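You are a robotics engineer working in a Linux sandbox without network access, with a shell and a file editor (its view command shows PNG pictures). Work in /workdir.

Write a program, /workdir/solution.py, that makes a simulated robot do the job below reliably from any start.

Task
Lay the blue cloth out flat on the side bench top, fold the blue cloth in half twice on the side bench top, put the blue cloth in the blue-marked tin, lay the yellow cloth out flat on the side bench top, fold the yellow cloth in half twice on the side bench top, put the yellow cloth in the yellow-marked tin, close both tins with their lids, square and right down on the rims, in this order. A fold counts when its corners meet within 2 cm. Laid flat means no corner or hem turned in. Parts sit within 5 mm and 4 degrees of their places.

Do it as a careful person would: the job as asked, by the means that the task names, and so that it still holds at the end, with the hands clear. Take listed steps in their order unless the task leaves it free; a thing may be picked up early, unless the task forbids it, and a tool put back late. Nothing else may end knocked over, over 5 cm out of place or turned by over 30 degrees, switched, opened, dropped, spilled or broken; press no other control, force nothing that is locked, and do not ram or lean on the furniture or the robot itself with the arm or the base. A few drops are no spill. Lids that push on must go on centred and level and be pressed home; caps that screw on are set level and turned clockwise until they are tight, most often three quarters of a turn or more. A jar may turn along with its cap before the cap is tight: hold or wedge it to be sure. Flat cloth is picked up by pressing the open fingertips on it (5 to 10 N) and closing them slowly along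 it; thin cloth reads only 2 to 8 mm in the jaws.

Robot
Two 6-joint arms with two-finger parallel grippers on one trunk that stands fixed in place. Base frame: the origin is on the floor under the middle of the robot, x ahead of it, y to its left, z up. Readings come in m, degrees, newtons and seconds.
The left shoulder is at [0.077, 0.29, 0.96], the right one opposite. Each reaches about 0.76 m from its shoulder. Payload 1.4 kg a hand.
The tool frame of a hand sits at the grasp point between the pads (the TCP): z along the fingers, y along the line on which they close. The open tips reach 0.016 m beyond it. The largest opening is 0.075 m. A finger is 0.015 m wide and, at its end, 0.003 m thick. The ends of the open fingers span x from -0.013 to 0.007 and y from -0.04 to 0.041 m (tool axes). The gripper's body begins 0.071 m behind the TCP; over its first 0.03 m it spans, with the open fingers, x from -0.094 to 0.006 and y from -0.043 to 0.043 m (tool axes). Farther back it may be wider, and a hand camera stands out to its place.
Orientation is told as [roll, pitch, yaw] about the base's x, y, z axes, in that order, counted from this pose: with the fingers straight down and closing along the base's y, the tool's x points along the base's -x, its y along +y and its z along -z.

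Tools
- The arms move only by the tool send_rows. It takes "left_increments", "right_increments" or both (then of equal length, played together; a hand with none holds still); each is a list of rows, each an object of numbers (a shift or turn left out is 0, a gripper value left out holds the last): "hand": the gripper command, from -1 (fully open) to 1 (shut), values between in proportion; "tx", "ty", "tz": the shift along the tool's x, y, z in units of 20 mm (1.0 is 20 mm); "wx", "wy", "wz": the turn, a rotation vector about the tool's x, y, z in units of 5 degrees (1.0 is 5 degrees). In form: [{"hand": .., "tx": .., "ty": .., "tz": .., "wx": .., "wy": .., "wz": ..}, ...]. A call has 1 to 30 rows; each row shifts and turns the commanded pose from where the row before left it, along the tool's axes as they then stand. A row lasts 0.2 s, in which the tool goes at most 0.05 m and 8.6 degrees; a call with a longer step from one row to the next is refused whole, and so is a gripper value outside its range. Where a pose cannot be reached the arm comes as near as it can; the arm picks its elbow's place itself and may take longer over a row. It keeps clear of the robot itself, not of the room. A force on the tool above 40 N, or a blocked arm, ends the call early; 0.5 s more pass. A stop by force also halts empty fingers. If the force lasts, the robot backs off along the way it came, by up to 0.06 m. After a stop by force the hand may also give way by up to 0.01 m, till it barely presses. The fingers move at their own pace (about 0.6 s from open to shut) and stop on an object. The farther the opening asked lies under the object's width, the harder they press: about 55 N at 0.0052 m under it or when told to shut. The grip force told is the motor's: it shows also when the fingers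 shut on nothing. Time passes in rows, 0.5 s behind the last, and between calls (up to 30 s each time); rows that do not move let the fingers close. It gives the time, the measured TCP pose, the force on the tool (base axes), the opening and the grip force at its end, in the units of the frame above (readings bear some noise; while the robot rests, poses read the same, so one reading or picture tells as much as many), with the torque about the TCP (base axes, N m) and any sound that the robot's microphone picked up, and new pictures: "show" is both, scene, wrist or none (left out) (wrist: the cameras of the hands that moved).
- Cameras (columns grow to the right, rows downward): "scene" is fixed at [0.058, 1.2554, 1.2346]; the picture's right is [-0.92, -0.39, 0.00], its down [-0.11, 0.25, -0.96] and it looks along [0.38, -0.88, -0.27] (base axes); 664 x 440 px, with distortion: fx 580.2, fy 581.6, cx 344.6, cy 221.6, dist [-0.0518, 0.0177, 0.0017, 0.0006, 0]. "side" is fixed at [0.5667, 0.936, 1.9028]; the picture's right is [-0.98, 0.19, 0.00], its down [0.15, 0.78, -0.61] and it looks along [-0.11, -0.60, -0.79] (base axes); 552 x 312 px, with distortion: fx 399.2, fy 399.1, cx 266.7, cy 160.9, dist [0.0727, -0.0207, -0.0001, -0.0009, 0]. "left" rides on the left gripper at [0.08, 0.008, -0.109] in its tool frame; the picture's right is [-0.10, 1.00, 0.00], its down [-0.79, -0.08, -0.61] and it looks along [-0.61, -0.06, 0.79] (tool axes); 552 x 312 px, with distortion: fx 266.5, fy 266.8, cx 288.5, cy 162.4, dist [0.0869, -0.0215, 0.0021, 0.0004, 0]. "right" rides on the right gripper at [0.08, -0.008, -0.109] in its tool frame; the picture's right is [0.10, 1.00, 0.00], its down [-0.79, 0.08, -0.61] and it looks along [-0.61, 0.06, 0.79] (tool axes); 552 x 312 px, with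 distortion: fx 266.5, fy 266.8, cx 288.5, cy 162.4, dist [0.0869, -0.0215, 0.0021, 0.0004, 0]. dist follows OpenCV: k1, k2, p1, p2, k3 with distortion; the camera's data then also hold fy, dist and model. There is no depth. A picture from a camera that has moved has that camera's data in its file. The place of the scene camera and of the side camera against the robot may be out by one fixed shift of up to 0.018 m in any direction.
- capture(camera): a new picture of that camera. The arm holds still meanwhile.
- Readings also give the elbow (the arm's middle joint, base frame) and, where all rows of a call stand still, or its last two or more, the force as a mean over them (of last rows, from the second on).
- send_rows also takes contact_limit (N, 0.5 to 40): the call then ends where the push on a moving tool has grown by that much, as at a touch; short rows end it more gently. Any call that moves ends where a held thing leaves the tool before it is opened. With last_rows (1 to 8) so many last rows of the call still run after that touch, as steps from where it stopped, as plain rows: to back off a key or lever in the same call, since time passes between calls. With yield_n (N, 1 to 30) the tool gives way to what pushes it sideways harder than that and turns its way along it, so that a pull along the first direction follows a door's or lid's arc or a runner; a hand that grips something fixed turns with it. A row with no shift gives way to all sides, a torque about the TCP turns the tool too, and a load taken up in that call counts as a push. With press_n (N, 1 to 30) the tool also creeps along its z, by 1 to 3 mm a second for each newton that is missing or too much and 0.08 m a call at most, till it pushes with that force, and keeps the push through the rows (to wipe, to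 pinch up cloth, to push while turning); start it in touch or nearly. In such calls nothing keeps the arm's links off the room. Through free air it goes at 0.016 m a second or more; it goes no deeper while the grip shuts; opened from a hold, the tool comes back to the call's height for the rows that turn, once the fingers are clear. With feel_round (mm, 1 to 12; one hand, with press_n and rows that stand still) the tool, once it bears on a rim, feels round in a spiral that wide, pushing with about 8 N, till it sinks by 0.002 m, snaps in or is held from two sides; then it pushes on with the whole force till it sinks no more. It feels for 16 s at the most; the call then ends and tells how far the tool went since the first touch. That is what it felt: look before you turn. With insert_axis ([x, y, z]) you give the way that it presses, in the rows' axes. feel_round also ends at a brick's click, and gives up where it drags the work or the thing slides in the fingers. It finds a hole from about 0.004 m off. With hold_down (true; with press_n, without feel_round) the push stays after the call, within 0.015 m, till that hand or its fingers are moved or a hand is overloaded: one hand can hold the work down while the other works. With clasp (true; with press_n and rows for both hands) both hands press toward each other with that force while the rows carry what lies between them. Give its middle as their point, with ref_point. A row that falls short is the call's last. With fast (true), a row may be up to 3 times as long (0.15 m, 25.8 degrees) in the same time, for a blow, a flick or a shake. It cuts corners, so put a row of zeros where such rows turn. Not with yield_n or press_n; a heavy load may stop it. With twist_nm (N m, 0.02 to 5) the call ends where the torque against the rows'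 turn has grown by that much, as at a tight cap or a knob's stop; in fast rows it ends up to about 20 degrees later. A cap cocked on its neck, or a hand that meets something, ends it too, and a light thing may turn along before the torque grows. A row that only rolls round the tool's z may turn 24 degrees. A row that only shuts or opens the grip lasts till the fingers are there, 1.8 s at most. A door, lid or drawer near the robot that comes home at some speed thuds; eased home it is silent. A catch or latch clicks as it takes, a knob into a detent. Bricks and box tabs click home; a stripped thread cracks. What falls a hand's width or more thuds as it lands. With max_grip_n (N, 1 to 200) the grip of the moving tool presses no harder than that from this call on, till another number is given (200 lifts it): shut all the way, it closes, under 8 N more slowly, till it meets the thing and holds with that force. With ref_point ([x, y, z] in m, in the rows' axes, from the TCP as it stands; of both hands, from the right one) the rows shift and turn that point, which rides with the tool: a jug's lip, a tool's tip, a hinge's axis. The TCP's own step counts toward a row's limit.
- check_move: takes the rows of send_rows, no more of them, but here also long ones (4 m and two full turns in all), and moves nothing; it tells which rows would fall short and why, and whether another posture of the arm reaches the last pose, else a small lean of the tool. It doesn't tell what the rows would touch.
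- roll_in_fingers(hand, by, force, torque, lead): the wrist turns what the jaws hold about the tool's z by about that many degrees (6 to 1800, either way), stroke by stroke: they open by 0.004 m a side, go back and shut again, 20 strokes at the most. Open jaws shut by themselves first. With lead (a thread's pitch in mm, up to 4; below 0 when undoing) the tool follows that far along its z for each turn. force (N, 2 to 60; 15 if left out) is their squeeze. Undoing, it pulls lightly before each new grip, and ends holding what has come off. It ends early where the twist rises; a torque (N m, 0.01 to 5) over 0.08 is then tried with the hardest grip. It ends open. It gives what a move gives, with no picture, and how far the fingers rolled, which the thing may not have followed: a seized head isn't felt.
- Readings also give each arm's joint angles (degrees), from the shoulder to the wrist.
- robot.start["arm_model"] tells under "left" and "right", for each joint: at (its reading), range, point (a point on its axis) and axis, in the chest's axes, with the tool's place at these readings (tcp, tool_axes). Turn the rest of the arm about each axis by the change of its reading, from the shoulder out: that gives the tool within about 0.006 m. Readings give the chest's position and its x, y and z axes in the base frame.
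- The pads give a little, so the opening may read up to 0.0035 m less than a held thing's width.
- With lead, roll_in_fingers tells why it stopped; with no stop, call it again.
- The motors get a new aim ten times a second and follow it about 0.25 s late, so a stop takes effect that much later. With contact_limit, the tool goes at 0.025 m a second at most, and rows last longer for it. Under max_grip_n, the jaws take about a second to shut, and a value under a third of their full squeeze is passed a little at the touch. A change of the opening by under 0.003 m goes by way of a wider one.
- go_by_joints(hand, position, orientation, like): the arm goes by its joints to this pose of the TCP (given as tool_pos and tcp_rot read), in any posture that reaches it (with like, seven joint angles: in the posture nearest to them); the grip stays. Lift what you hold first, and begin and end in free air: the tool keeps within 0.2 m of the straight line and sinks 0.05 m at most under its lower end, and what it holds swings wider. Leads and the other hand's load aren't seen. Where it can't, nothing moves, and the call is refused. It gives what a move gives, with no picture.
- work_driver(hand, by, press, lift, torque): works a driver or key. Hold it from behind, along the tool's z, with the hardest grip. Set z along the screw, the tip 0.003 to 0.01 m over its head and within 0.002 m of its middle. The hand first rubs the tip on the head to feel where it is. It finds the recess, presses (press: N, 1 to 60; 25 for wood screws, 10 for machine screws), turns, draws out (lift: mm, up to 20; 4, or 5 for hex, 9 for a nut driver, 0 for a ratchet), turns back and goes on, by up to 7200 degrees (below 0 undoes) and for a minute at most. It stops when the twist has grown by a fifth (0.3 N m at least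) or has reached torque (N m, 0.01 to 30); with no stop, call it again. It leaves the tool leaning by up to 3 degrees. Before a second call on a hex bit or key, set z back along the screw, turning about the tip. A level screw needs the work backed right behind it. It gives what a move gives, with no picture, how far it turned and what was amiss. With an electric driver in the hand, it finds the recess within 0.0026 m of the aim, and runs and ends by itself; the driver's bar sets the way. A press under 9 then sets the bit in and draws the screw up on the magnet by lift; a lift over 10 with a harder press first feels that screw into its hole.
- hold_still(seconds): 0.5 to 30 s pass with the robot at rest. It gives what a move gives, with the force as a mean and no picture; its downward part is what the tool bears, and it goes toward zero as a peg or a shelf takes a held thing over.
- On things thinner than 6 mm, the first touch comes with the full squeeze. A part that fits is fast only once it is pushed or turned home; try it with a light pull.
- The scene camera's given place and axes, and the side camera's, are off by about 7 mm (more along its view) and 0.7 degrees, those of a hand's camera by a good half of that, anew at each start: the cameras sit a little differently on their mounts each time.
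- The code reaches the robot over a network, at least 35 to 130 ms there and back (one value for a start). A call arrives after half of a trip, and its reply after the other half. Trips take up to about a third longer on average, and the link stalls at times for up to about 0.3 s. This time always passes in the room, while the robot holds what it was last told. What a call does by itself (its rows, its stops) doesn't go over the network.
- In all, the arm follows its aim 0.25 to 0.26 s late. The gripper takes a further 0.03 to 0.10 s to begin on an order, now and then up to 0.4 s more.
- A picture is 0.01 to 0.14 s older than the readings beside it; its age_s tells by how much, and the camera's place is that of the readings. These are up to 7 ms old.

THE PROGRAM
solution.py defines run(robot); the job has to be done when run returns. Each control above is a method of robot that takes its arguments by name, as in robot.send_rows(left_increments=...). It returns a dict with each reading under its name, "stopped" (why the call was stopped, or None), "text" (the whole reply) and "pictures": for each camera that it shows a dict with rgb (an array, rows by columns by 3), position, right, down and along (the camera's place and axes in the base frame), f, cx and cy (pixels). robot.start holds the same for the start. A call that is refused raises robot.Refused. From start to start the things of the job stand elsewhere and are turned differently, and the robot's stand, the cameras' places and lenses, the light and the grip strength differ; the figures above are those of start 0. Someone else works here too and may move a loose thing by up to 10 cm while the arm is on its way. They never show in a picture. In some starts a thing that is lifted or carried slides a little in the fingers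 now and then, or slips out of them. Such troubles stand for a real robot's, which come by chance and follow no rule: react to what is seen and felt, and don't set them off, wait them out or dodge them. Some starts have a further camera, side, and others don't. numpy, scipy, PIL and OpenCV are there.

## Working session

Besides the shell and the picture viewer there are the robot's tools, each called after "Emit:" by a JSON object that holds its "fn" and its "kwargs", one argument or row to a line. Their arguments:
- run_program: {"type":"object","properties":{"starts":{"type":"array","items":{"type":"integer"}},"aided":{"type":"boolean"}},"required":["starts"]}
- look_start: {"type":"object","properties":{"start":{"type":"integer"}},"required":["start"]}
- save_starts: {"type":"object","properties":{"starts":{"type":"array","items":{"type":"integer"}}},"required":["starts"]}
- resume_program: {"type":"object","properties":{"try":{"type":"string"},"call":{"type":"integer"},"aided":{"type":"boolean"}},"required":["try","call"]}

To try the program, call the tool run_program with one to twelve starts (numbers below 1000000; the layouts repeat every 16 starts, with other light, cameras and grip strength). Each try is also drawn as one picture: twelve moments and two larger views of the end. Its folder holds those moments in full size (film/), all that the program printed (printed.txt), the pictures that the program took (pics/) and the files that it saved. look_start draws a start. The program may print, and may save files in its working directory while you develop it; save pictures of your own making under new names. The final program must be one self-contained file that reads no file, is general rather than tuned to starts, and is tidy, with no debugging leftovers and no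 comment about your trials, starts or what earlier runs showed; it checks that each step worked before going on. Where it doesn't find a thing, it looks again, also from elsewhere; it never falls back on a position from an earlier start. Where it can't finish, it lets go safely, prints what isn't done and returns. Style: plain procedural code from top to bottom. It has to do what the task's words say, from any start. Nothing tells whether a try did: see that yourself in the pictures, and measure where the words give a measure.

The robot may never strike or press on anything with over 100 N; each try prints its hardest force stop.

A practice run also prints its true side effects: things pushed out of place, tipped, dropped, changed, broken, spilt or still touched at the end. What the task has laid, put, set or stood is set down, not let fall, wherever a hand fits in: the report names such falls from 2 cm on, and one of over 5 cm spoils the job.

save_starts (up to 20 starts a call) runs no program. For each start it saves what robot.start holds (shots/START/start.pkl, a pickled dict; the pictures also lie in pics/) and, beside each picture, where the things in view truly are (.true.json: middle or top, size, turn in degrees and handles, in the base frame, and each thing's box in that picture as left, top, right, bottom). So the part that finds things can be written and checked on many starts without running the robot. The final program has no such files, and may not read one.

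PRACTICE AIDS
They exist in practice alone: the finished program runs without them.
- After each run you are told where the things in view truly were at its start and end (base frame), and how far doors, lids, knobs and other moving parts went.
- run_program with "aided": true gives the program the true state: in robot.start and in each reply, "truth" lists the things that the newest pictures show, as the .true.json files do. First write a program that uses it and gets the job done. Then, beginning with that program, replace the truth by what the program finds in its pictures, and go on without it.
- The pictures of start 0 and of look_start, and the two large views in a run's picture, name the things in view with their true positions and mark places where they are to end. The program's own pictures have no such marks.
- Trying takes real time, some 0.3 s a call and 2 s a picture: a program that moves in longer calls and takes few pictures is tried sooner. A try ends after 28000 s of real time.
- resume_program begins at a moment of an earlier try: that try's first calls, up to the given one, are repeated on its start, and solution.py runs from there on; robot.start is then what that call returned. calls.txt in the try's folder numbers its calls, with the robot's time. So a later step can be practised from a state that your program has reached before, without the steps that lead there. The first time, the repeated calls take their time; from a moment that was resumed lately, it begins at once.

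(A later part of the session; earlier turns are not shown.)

View /workdir/view/all_scene.png

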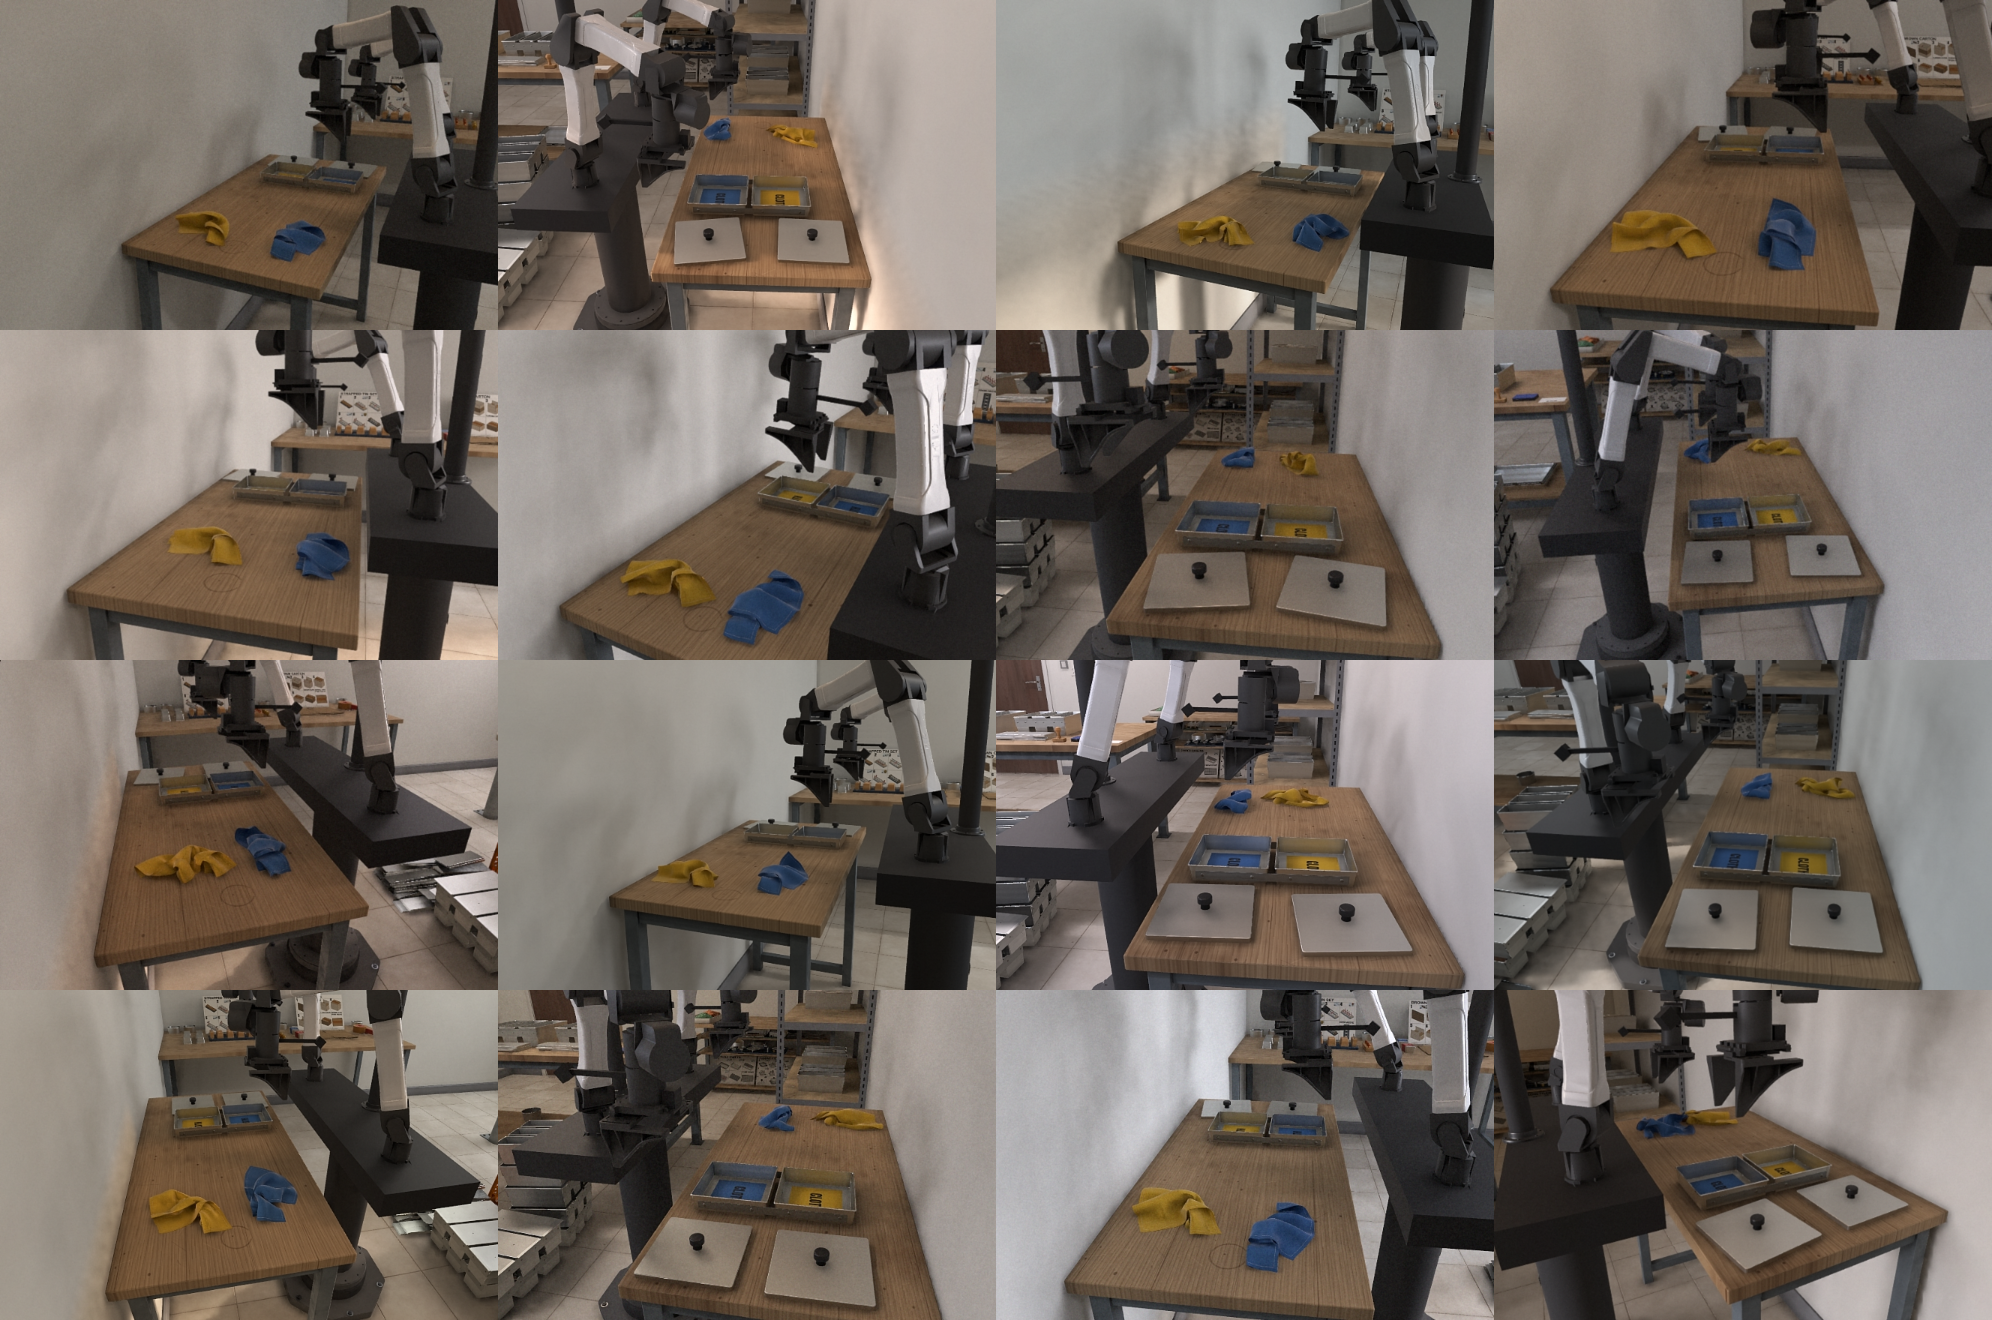

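View /workdir/view/all_left.png

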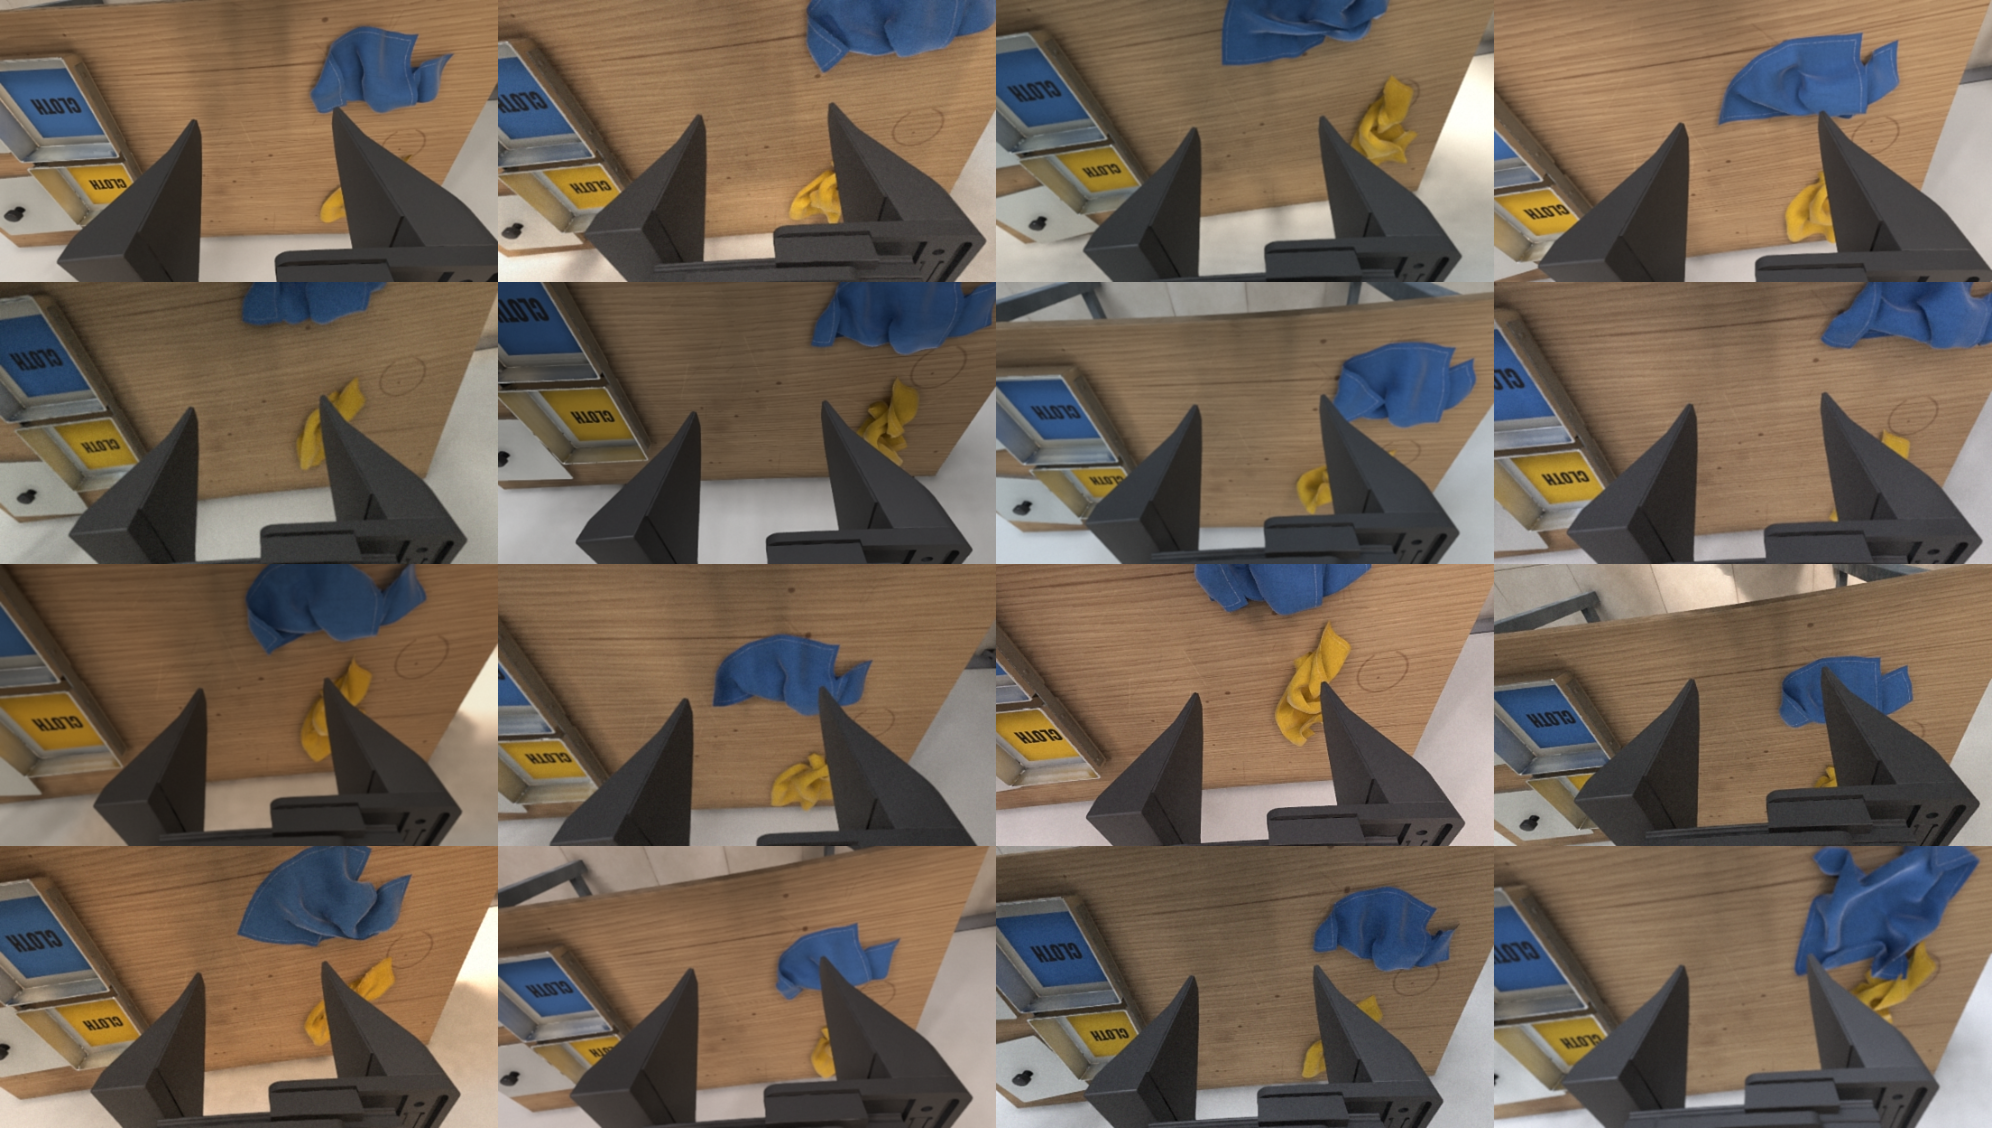

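View /workdir/view/all_right.png

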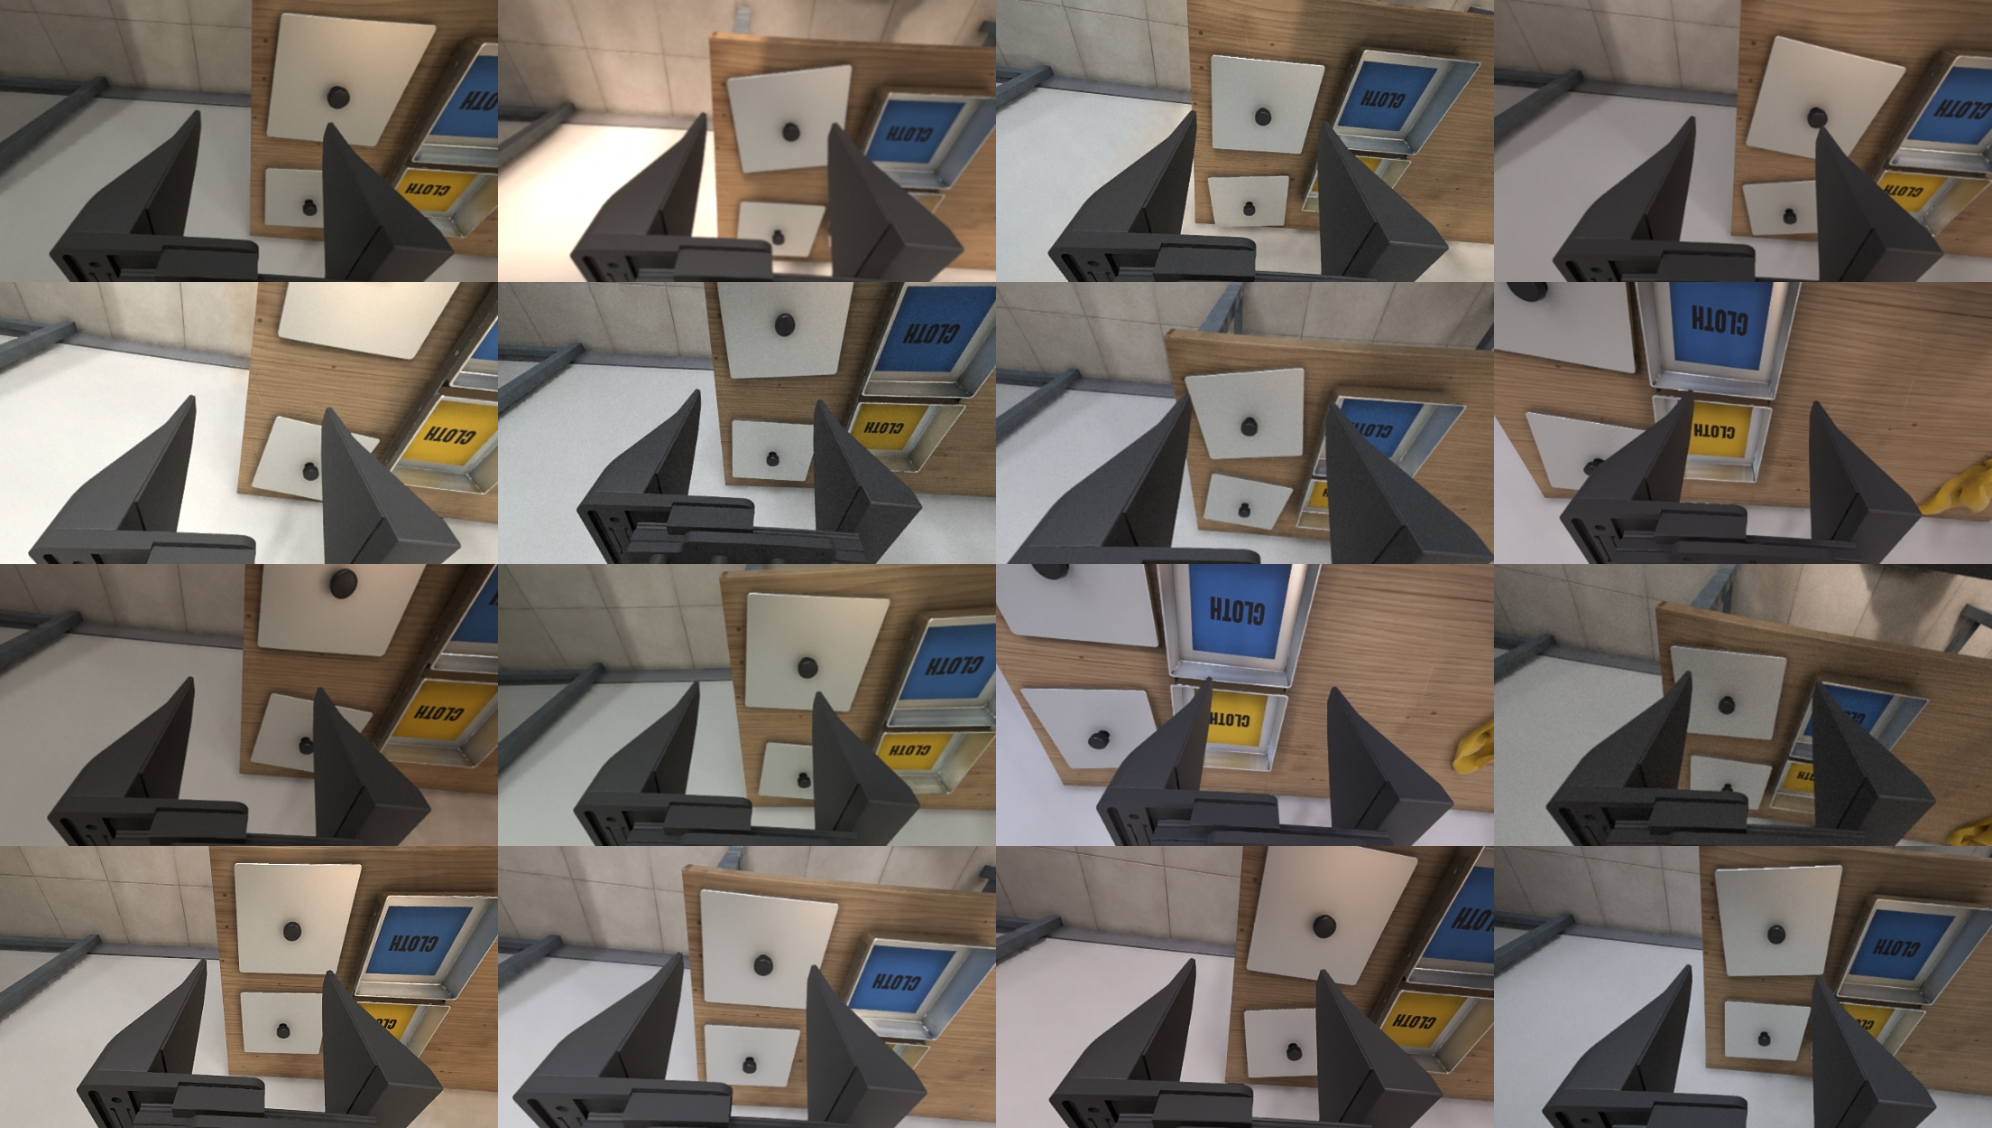

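```bash
cd /workdir; cat > solution.py <<'EOF'
import numpy as np, time, pickle, os, sys
from scipy.spatial.transform import Rotation as Rot
R0=np.diag([-1.,1,-1])
def pose(r,h):
    return np.array(r[h+'_tool_pos']), Rot.from_euler('xyz',r[h+'_tcp_rot'],degrees=True).as_matrix()@R0
def rows(p,R,p1,R1,n,hand=None):
    out=[]
    rv=Rot.from_matrix(R.T@R1).as_rotvec()
    for i in range(n):
        Ri=R@Rot.from_rotvec(rv*i/n).as_matrix()
        t=Ri.T@(p1-p)/n/0.02; w=np.degrees(rv)/n/5
        d=dict(tx=t[0],ty=t[1],tz=t[2],wx=w[0],wy=w[1],wz=w[2]); d={k:float(v) for k,v in d.items()}
        if hand is not None: d['hand']=hand
        out.append(d)
    return out
def run(robot):
    print(os.getcwd(), os.listdir('.'), os.cpu_count(), [a for a in dir(robot) if not a.startswith('_')])
    r=robot.start
    print(r.keys()); print(r.get('truth'))
    p,R=pose(r,'left')
    t=time.time()
    for k in range(3):
        r=robot.send_rows(left_increments=[{'tx':0.0}]*2); print('still',time.time()-t,r['time'],r['left_tool_pos'],r['left_tcp_rot']); t=time.time()
    print(r['text'])
    for tgt,e in [((0.35,0.25,0.95),(0,0,0)),((0.40,0.25,0.95),(0,20,0)),((0.40,0.05,0.85),(0,0,-30)),((0.40,0.05,0.80),(0,0,0))]:
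        p1=np.array(tgt); R1=Rot.from_euler('xyz',e,degrees=True).as_matrix()@R0
        rw=rows(p,R,p1,R1,8)
        c=robot.check_move(left_increments=rw); print(c, time.time()-t); t=time.time()
        r=robot.send_rows(left_increments=rw); p,R=p1,R1
        print('move',tgt,e,time.time()-t,r['time'],r['left_tool_pos'],r['left_tcp_rot'],r['left_contact_force'],r['stopped']); t=time.time()
        r=robot.send_rows(left_increments=[{'tx':0.0}]*2); print('still',time.time()-t,r['time'],r['left_tool_pos'],r['left_tcp_rot'],r['left_contact_force']); t=time.time()
        r=robot.capture(camera='left'); print('cap',time.time()-t,r.keys()); t=time.time()
    print(r['text']); print(r.get('truth'))
    for k in range(16):
        p1=p+[0,0,-0.005]
        r=robot.send_rows(left_increments=rows(p,R,p1,R,1,hand=1.0)); p=p1
        print('down',p,round(time.time()-t,1),r['time'],r['left_tool_pos'],r['left_tcp_rot'],r['left_contact_force'],r['left_finger_gap'],r['stopped']); t=time.time()
        if r['stopped']: break
    r=robot.capture(camera='left')
    r=robot.capture(camera='scene')
    p1=p+[0,0,0.1]
    r=robot.send_rows(left_increments=rows(p,R,p1,R,4,hand=-1.0),show='both'); p=p1
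    print(r['text'],r['pictures'].keys(),time.time()-t)
EOF
```

```text
(no output)
```

Emit:
{"fn": "run_program", "kwargs": {
  "starts": [0],
  "aided": true
}}

```text
start 0: the program ran to its end; ended at 34 s after 38 calls; force stops 0; side effects: none; picture: runs/002_start0/film.png
truly, at the start (base frame, m): blue cloth middle [0.391, 0.293, 0.744], its own corners [[0.364, 0.39, 0.733], [0.393, 0.325, 0.731], [0.427, 0.254, 0.742], [0.334, 0.336, 0.731]], 29% lying open; side bench top top [0.534, -0.04, 0.73], turned -90.0 degrees; blue-marked tin top [0.404, -0.22, 0.733], turned -90.0 degrees; yellow cloth middle [0.631, 0.311, 0.746], its own corners [[0.539, 0.385, 0.738], [0.576, 0.339, 0.731], [0.733, 0.276, 0.731], [0.698, 0.356, 0.732]], 30% lying open; yellow-marked tin top [0.586, -0.22, 0.733], turned -90.0 degrees; square tin lid middle [0.395, -0.431, 0.747], turned -93.0 degrees; square tin lid middle [0.638, -0.43, 0.747], turned 92.0 degrees; strapped tin pair middle [0.495, -0.22, 0.75], turned -90.0 degrees
truly, at the end (base frame, m): blue cloth middle [0.391, 0.293, 0.744], its own corners [[0.364, 0.39, 0.733], [0.393, 0.325, 0.731], [0.427, 0.254, 0.742], [0.334, 0.336, 0.731]], 29% lying open; side bench top top [0.534, -0.04, 0.73], turned -90.0 degrees; blue-marked tin top [0.404, -0.22, 0.733], turned -90.0 degrees; yellow cloth middle [0.631, 0.311, 0.746], its own corners [[0.539, 0.385, 0.738], [0.576, 0.339, 0.731], [0.733, 0.276, 0.731], [0.698, 0.356, 0.732]], 30% lying open; yellow-marked tin top [0.586, -0.22, 0.733], turned -90.0 degrees; square tin lid middle [0.395, -0.431, 0.747], turned -93.0 degrees; square tin lid middle [0.638, -0.43, 0.747], turned 92.0 degrees; strapped tin pair middle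 [0.495, -0.22, 0.75], turned -90.0 degrees
 'yaw': -90.0, 'tilt': 0, 'foot_top_z': [0.73, 0.77]}]
down [0.4   0.05  0.795] 0.6 18.7 [0.403, 0.0456, 0.808] [-1.0, -8.5, -0.6] [-1.1, 0.4, 0.2] 0.0 None
down [0.4  0.05 0.79] 0.6 19.5 [0.404, 0.0456, 0.804] [-1.0, -8.5, -0.5] [-0.1, -1.0, 1.6] 0.0 None
down [0.4   0.05  0.785] 0.4 20.4 [0.4051, 0.0454, 0.7989] [-1.0, -8.5, -0.5] [0.7, -1.0, 0.3] 0.0 None
down [0.4  0.05 0.78] 0.4 21.3 [0.4055, 0.0449, 0.7937] [-0.9, -8.4, -0.5] [-0.2, 0.2, 0.9] 0.0 None
down [0.4   0.05  0.775] 0.4 22.1 [0.4062, 0.0449, 0.7895] [-1.0, -8.5, -0.4] [-1.2, 0.6, 1.2] 0.0 None
down [0.4  0.05 0.77] 0.4 23.0 [0.4067, 0.0449, 0.7839] [-1.0, -8.5, -0.3] [0.7, -0.3, 0.7] 0.0 None
down [0.4   0.05  0.765] 0.4 23.9 [0.407, 0.0451, 0.7776] [-0.9, -8.3, -0.4] [0.2, -0.9, 0.6] 0.0 None
down [0.4  0.05 0.76] 0.6 24.7 [0.4077, 0.0446, 0.7733] [-0.9, -8.4, -0.3] [0.4, 0.2, 1.9] 0.0 None
down [0.4   0.05  0.755] 0.4 25.6 [0.4084, 0.044, 0.7683] [-0.9, -8.4, -0.3] [0.2, 0.0, 1.0] 0.0 None
down [0.4  0.05 0.75] 0.4 26.4 [0.4083, 0.0443, 0.7626] [-0.8, -8.3, -0.3] [-1.3, 0.1, 0.9] 0.0 None
down [0.4   0.05  0.745] 0.4 27.3 [0.408, 0.045, 0.7567] [-0.7, -8.0, -0.3] [-1.2, -0.3, 0.1] 0.0 None
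down [0.4  0.05 0.74] 0.4 28.1 [0.4086, 0.0447, 0.7523] [-0.7, -8.1, -0.3] [-1.0, 0.4, 0.8] 0.0 None
down [0.4   0.05  0.735] 0.4 29.0 [0.4098, 0.0454, 0.7473] [-0.7, -8.1, -0.1] [-0.2, 0.8, 2.7] 0.0 None
down [0.4  0.05 0.73] 0.8 29.9 [0.4098, 0.0454, 0.747] [-0.7, -8.1, -0.1] [-2.1, 1.4, 3.6] 0.0 None
down [0.4   0.05  0.725] 0.4 30.7 [0.4098, 0.0456, 0.7466] [-0.7, -8.0, -0.1] [-3.3, 2.9, 7.8] 0.0 None
down [0.4  0.05 0.72] 0.5 31.7 [0.4099, 0.0457, 0.7462] [-0.8, -7.8, 0.0] [-4.1, 1.6, 9.8] 0.0 None
time: 33.5
left_tool_pos: [0.3971, 0.0502, 0.81]
left_tcp_rot: [-0.1, -6.9, 0.3]
left_contact_force: [-0.4, 1.7, -0.6]
left_ft_torque: [0.0, -0.03, 0.0]
left_finger_gap: 0.075
left_gripper_force: 0.1
left_joint angles: [34.7, 42.8, 0.0, 84.3, 47.2, 93.8, 34.7]
left_elbow: [0.2239, 0.1871, 1.1541]
right_tool_pos: [0.3263, -0.5221, 0.9504]
right_tcp_rot: [-0.9, -0.5, -0.6]
right_contact_force: [-0.2, -0.3, -0.6]
right_ft_torque: [-0.01, 0.03, 0.05]
right_finger_gap: 0.075
right_gripper_force: 0.1
right_joint angles: [-35.4, 23.7, 0.0, 82.6, 72.9, 90.5, -34.8]
right_elbow: [0.1631, -0.3729, 1.2021]
left joints allow a turn about the tool's z of: [160.0, -80.0]
chest position: [-0.0001, -0.0, 0.96]
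chest axes: [[1.0, 0.0, 0.0], [0.0, 1.0, 0.0], [0.0, 0.0, 1.0]] dict_keys(['scene', 'left']) 2.617488384246826
```

```bash
cd /workdir; ls -R runs | head -50; cut -c1-420 runs/002_start0/printed.txt | grep -v "^right_\|^chest" | head -45; cat runs/002_start0/calls.txt | head -8
```

```text
runs:
002_start0

runs/002_start0:
calls.txt
film
film.png
pics
printed.txt
solution.py

runs/002_start0/film:
00_0s.png
01_6s.png
02_6s.png
03_12s.png
04_19s.png
05_24s.png
06_24s.png
07_29s.png
08_32s.png
09_33s.png
10_33s.png
11_34s.png

runs/002_start0/pics:
000_left.json
000_left.png
000_right.json
000_right.png
000_scene.json
000_scene.png
000_side.json
000_side.png
008_left.json
008_left.png
012_left.json
012_left.png
017_left.json
017_left.png
021_left.json
021_left.png
041_left.json
041_left.png
042_scene.json
042_scene.png
043_left.json
043_left.png
043_scene.json
043_scene.png
/workdir/runs/002_start0 ['.link', 'solution.py', 'printed.txt', 'pics'] 2 ['Refused', 'start']
dict_keys(['stopped', 'text', 'time', 'left_tool_pos', 'left_tcp_rot', 'left_contact_force', 'left_ft_torque', 'left_finger_gap', 'left_gripper_force', 'left_joint angles', 'left_elbow', 'right_tool_pos', 'right_tcp_rot', 'right_contact_force', 'right_ft_torque', 'right_finger_gap', 'right_gripper_force', 'right_joint angles', 'right_elbow', 'chest position', 'chest axes', 'truth', 'pictures', 'arm_model'])
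[{'name': 'blue cloth', 'centre': [0.391, 0.293, 0.744], 'corners': [[0.336, 0.218, 0.747], [0.436, 0.21, 0.742], [0.419, 0.382, 0.739], [0.364, 0.39, 0.733]], 'top_z': 0.771, 'own_corners': [[0.364, 0.39, 0.733], [0.393, 0.325, 0.731], [0.427, 0.254, 0.742], [0.334, 0.336, 0.731]], 'lies_open': 0.29}, {'name': 'side bench top', 'top': [0.534, -0.04, 0.73], 'size': [1.0, 0.508], 'yaw': -90.0}, {'name': 'blue-marked t
still 0.4450500011444092 1.0 [0.3077, 0.1294, 0.9953] [-0.5, 0.1, -0.3]
still 0.4203829765319824 2.1 [0.3077, 0.1294, 0.9953] [-0.5, 0.1, -0.3]
still 0.4371013641357422 3.1 [0.3077, 0.1294, 0.9953] [-0.5, 0.1, -0.3]
time: 3.1
left_tool_pos: [0.3077, 0.1294, 0.9953]
left_tcp_rot: [-0.5, 0.1, -0.3]
left_contact_force: [-0.9, 0.6, -0.2]
left_mean force: [0.07, 0.13, -0.19]
left_ft_torque: [-0.01, 0.01, -0.01]
left_finger_gap: 0.075
left_gripper_force: 0.0
left_joint angles: [30.1, 14.4, 0.0, 84.9, 80.6, 89.5, 29.8]
left_elbow: [0.1341, 0.2568, 1.216]
left joints allow a turn about the tool's z of: [150.0, -90.0]
{'stopped': None, 'text': 'every row is in reach', 'every row is in reach': '', 'truth': [{'name': 'blue cloth', 'centre': [0.391, 0.293, 0.744], 'corners': [[0.336, 0.218, 0.747], [0.436, 0.21, 0.742], [0.419, 0.382, 0.739], [0.364, 0.39, 0.733]], 'top_z': 0.771, 'own_corners': [[0.364, 0.39, 0.733], [0.393, 0.325, 0.731], [0.427, 0.254, 0.742], [0.334, 0.336, 0.731]], 'lies_open': 0.29}, {'name': 'side bench top', 
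move (0.35, 0.25, 0.95) (0, 0, 0) 0.9905757904052734 5.5 [0.3503, 0.2471, 0.9557] [-0.3, -0.5, 0.9] [0.8, -1.0, 1.5] None
still 0.7995219230651855 6.6 [0.3514, 0.2478, 0.9554] [-0.3, -0.7, 0.4] [-0.5, 0.4, 0.5]
cap 0.8076581954956055 dict_keys(['stopped', 'text', 'taken', 'truth', 'pictures'])
{'stopped': None, 'text': 'left hand would fall short: row 6, 7, 8 (row 6: joint 4 at its end (1 is at the shoulder); short by 0.006 m and 2.0 degrees; no clear posture reaches the last pose from here; it does with the tool turned by [0.0, -15.0, 0.0] degrees about the base axes)', 'left hand would fall short': 'row 6, 7, 8 (row 6: joint 4 at its end (1 is at the shoulder); short by 0.006 m and 2.0 degrees; no clear 
move (0.4, 0.25, 0.95) (0, 20, 0) 0.9097981452941895 8.8 [0.3814, 0.2494, 0.9509] [0.5, 11.5, 0.2] [-4.0, 0.2, -0.7] None
still 0.4612581729888916 9.8 [0.3803, 0.2496, 0.9518] [0.5, 11.8, 0.2] [-2.9, 0.6, -0.8]
cap 0.5262351036071777 dict_keys(['stopped', 'text', 'taken', 'truth', 'pictures'])
{'stopped': None, 'text': 'every row is in reach', 'every row is in reach': '', 'truth': [{'name': 'blue cloth', 'centre': [0.391, 0.293, 0.744], 'corners': [[0.336, 0.218, 0.747], [0.436, 0.21, 0.742], [0.419, 0.382, 0.739], [0.364, 0.39, 0.733]], 'top_z': 0.771, 'own_corners': [[0.364, 0.39, 0.733], [0.393, 0.325, 0.731], [0.427, 0.254, 0.742], [0.334, 0.336, 0.731]], 'lies_open': 0.29}, {'name': 'side bench top', 
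move (0.4, 0.05, 0.85) (0, 0, -30) 0.9963829517364502 12.4 [0.3876, 0.0551, 0.8564] [2.7, -5.3, -29.5] [-2.1, 0.8, -0.2] None
still 0.6699955463409424 13.5 [0.3904, 0.0529, 0.8562] [3.2, -6.2, -29.7] [-1.9, 1.1, -0.1]
cap 0.5055115222930908 dict_keys(['stopped', 'text', 'taken', 'truth', 'pictures'])
{'stopped': None, 'text': 'every row is in reach', 'every row is in reach': '', 'truth': [{'name': 'blue cloth', 'centre': [0.391, 0.293, 0.744], 'corners': [[0.336, 0.218, 0.747], [0.436, 0.21, 0.742], [0.419, 0.382, 0.739], [0.364, 0.39, 0.733]], 'top_z': 0.771, 'own_corners': [[0.364, 0.39, 0.733], [0.393, 0.325, 0.731], [0.427, 0.254, 0.742], [0.334, 0.336, 0.731]], 'lies_open': 0.29}, {'name': 'side bench top', 
move (0.4, 0.05, 0.8) (0, 0, 0) 0.9447987079620361 16.0 [0.402, 0.0465, 0.8134] [-0.6, -8.1, -1.8] [0.0, 0.3, 0.7] None
still 0.4679605960845947 17.1 [0.4032, 0.0454, 0.8124] [-0.9, -8.4, -0.7] [-0.2, -1.1, 0.3]
cap 0.5131781101226807 dict_keys(['stopped', 'text', 'taken', 'truth', 'pictures'])
taken
[{'name': 'blue cloth', 'centre': [0.391, 0.293, 0.744], 'corners': [[0.336, 0.218, 0.747], [0.436, 0.21, 0.742], [0.419, 0.382, 0.739], [0.364, 0.39, 0.733]], 'top_z': 0.771, 'own_corners': [[0.364, 0.39, 0.733], [0.393, 0.325, 0.731], [0.427, 0.254, 0.742], [0.334, 0.336, 0.731]], 'lies_open': 0.29}, {'name': 'side bench top', 'top': [0.534, -0.04, 0.73], 'size': [1.0, 0.508], 'yaw': -90.0}, {'name': 'blue-marked t
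down [0.4   0.05  0.795] 0.6 18.7 [0.403, 0.0456, 0.808] [-1.0, -8.5, -0.6] [-1.1, 0.4, 0.2] 0.0 None
down [0.4  0.05 0.79] 0.6 19.5 [0.404, 0.0456, 0.804] [-1.0, -8.5, -0.5] [-0.1, -1.0, 1.6] 0.0 None
down [0.4   0.05  0.785] 0.4 20.4 [0.4051, 0.0454, 0.7989] [-1.0, -8.5, -0.5] [0.7, -1.0, 0.3] 0.0 None
down [0.4  0.05 0.78] 0.4 21.3 [0.4055, 0.0449, 0.7937] [-0.9, -8.4, -0.5] [-0.2, 0.2, 0.9] 0.0 None
down [0.4   0.05  0.775] 0.4 22.1 [0.4062, 0.0449, 0.7895] [-1.0, -8.5, -0.4] [-1.2, 0.6, 1.2] 0.0 None
down [0.4  0.05 0.77] 0.4 23.0 [0.4067, 0.0449, 0.7839] [-1.0, -8.5, -0.3] [0.7, -0.3, 0.7] 0.0 None
down [0.4   0.05  0.765] 0.4 23.9 [0.407, 0.0451, 0.7776] [-0.9, -8.3, -0.4] [0.2, -0.9, 0.6] 0.0 None
down [0.4  0.05 0.76] 0.6 24.7 [0.4077, 0.0446, 0.7733] [-0.9, -8.4, -0.3] [0.4, 0.2, 1.9] 0.0 None
down [0.4   0.05  0.755] 0.4 25.6 [0.4084, 0.044, 0.7683] [-0.9, -8.4, -0.3] [0.2, 0.0, 1.0] 0.0 None
down [0.4  0.05 0.75] 0.4 26.4 [0.4083, 0.0443, 0.7626] [-0.8, -8.3, -0.3] [-1.3, 0.1, 0.9] 0.0 None
1 1.0 s send_rows
2 2.1 s send_rows
3 3.1 s send_rows
4 3.3 s check_move
5 5.5 s send_rows
6 6.6 s send_rows
7 6.8 s capture
8 6.9 s check_move
```

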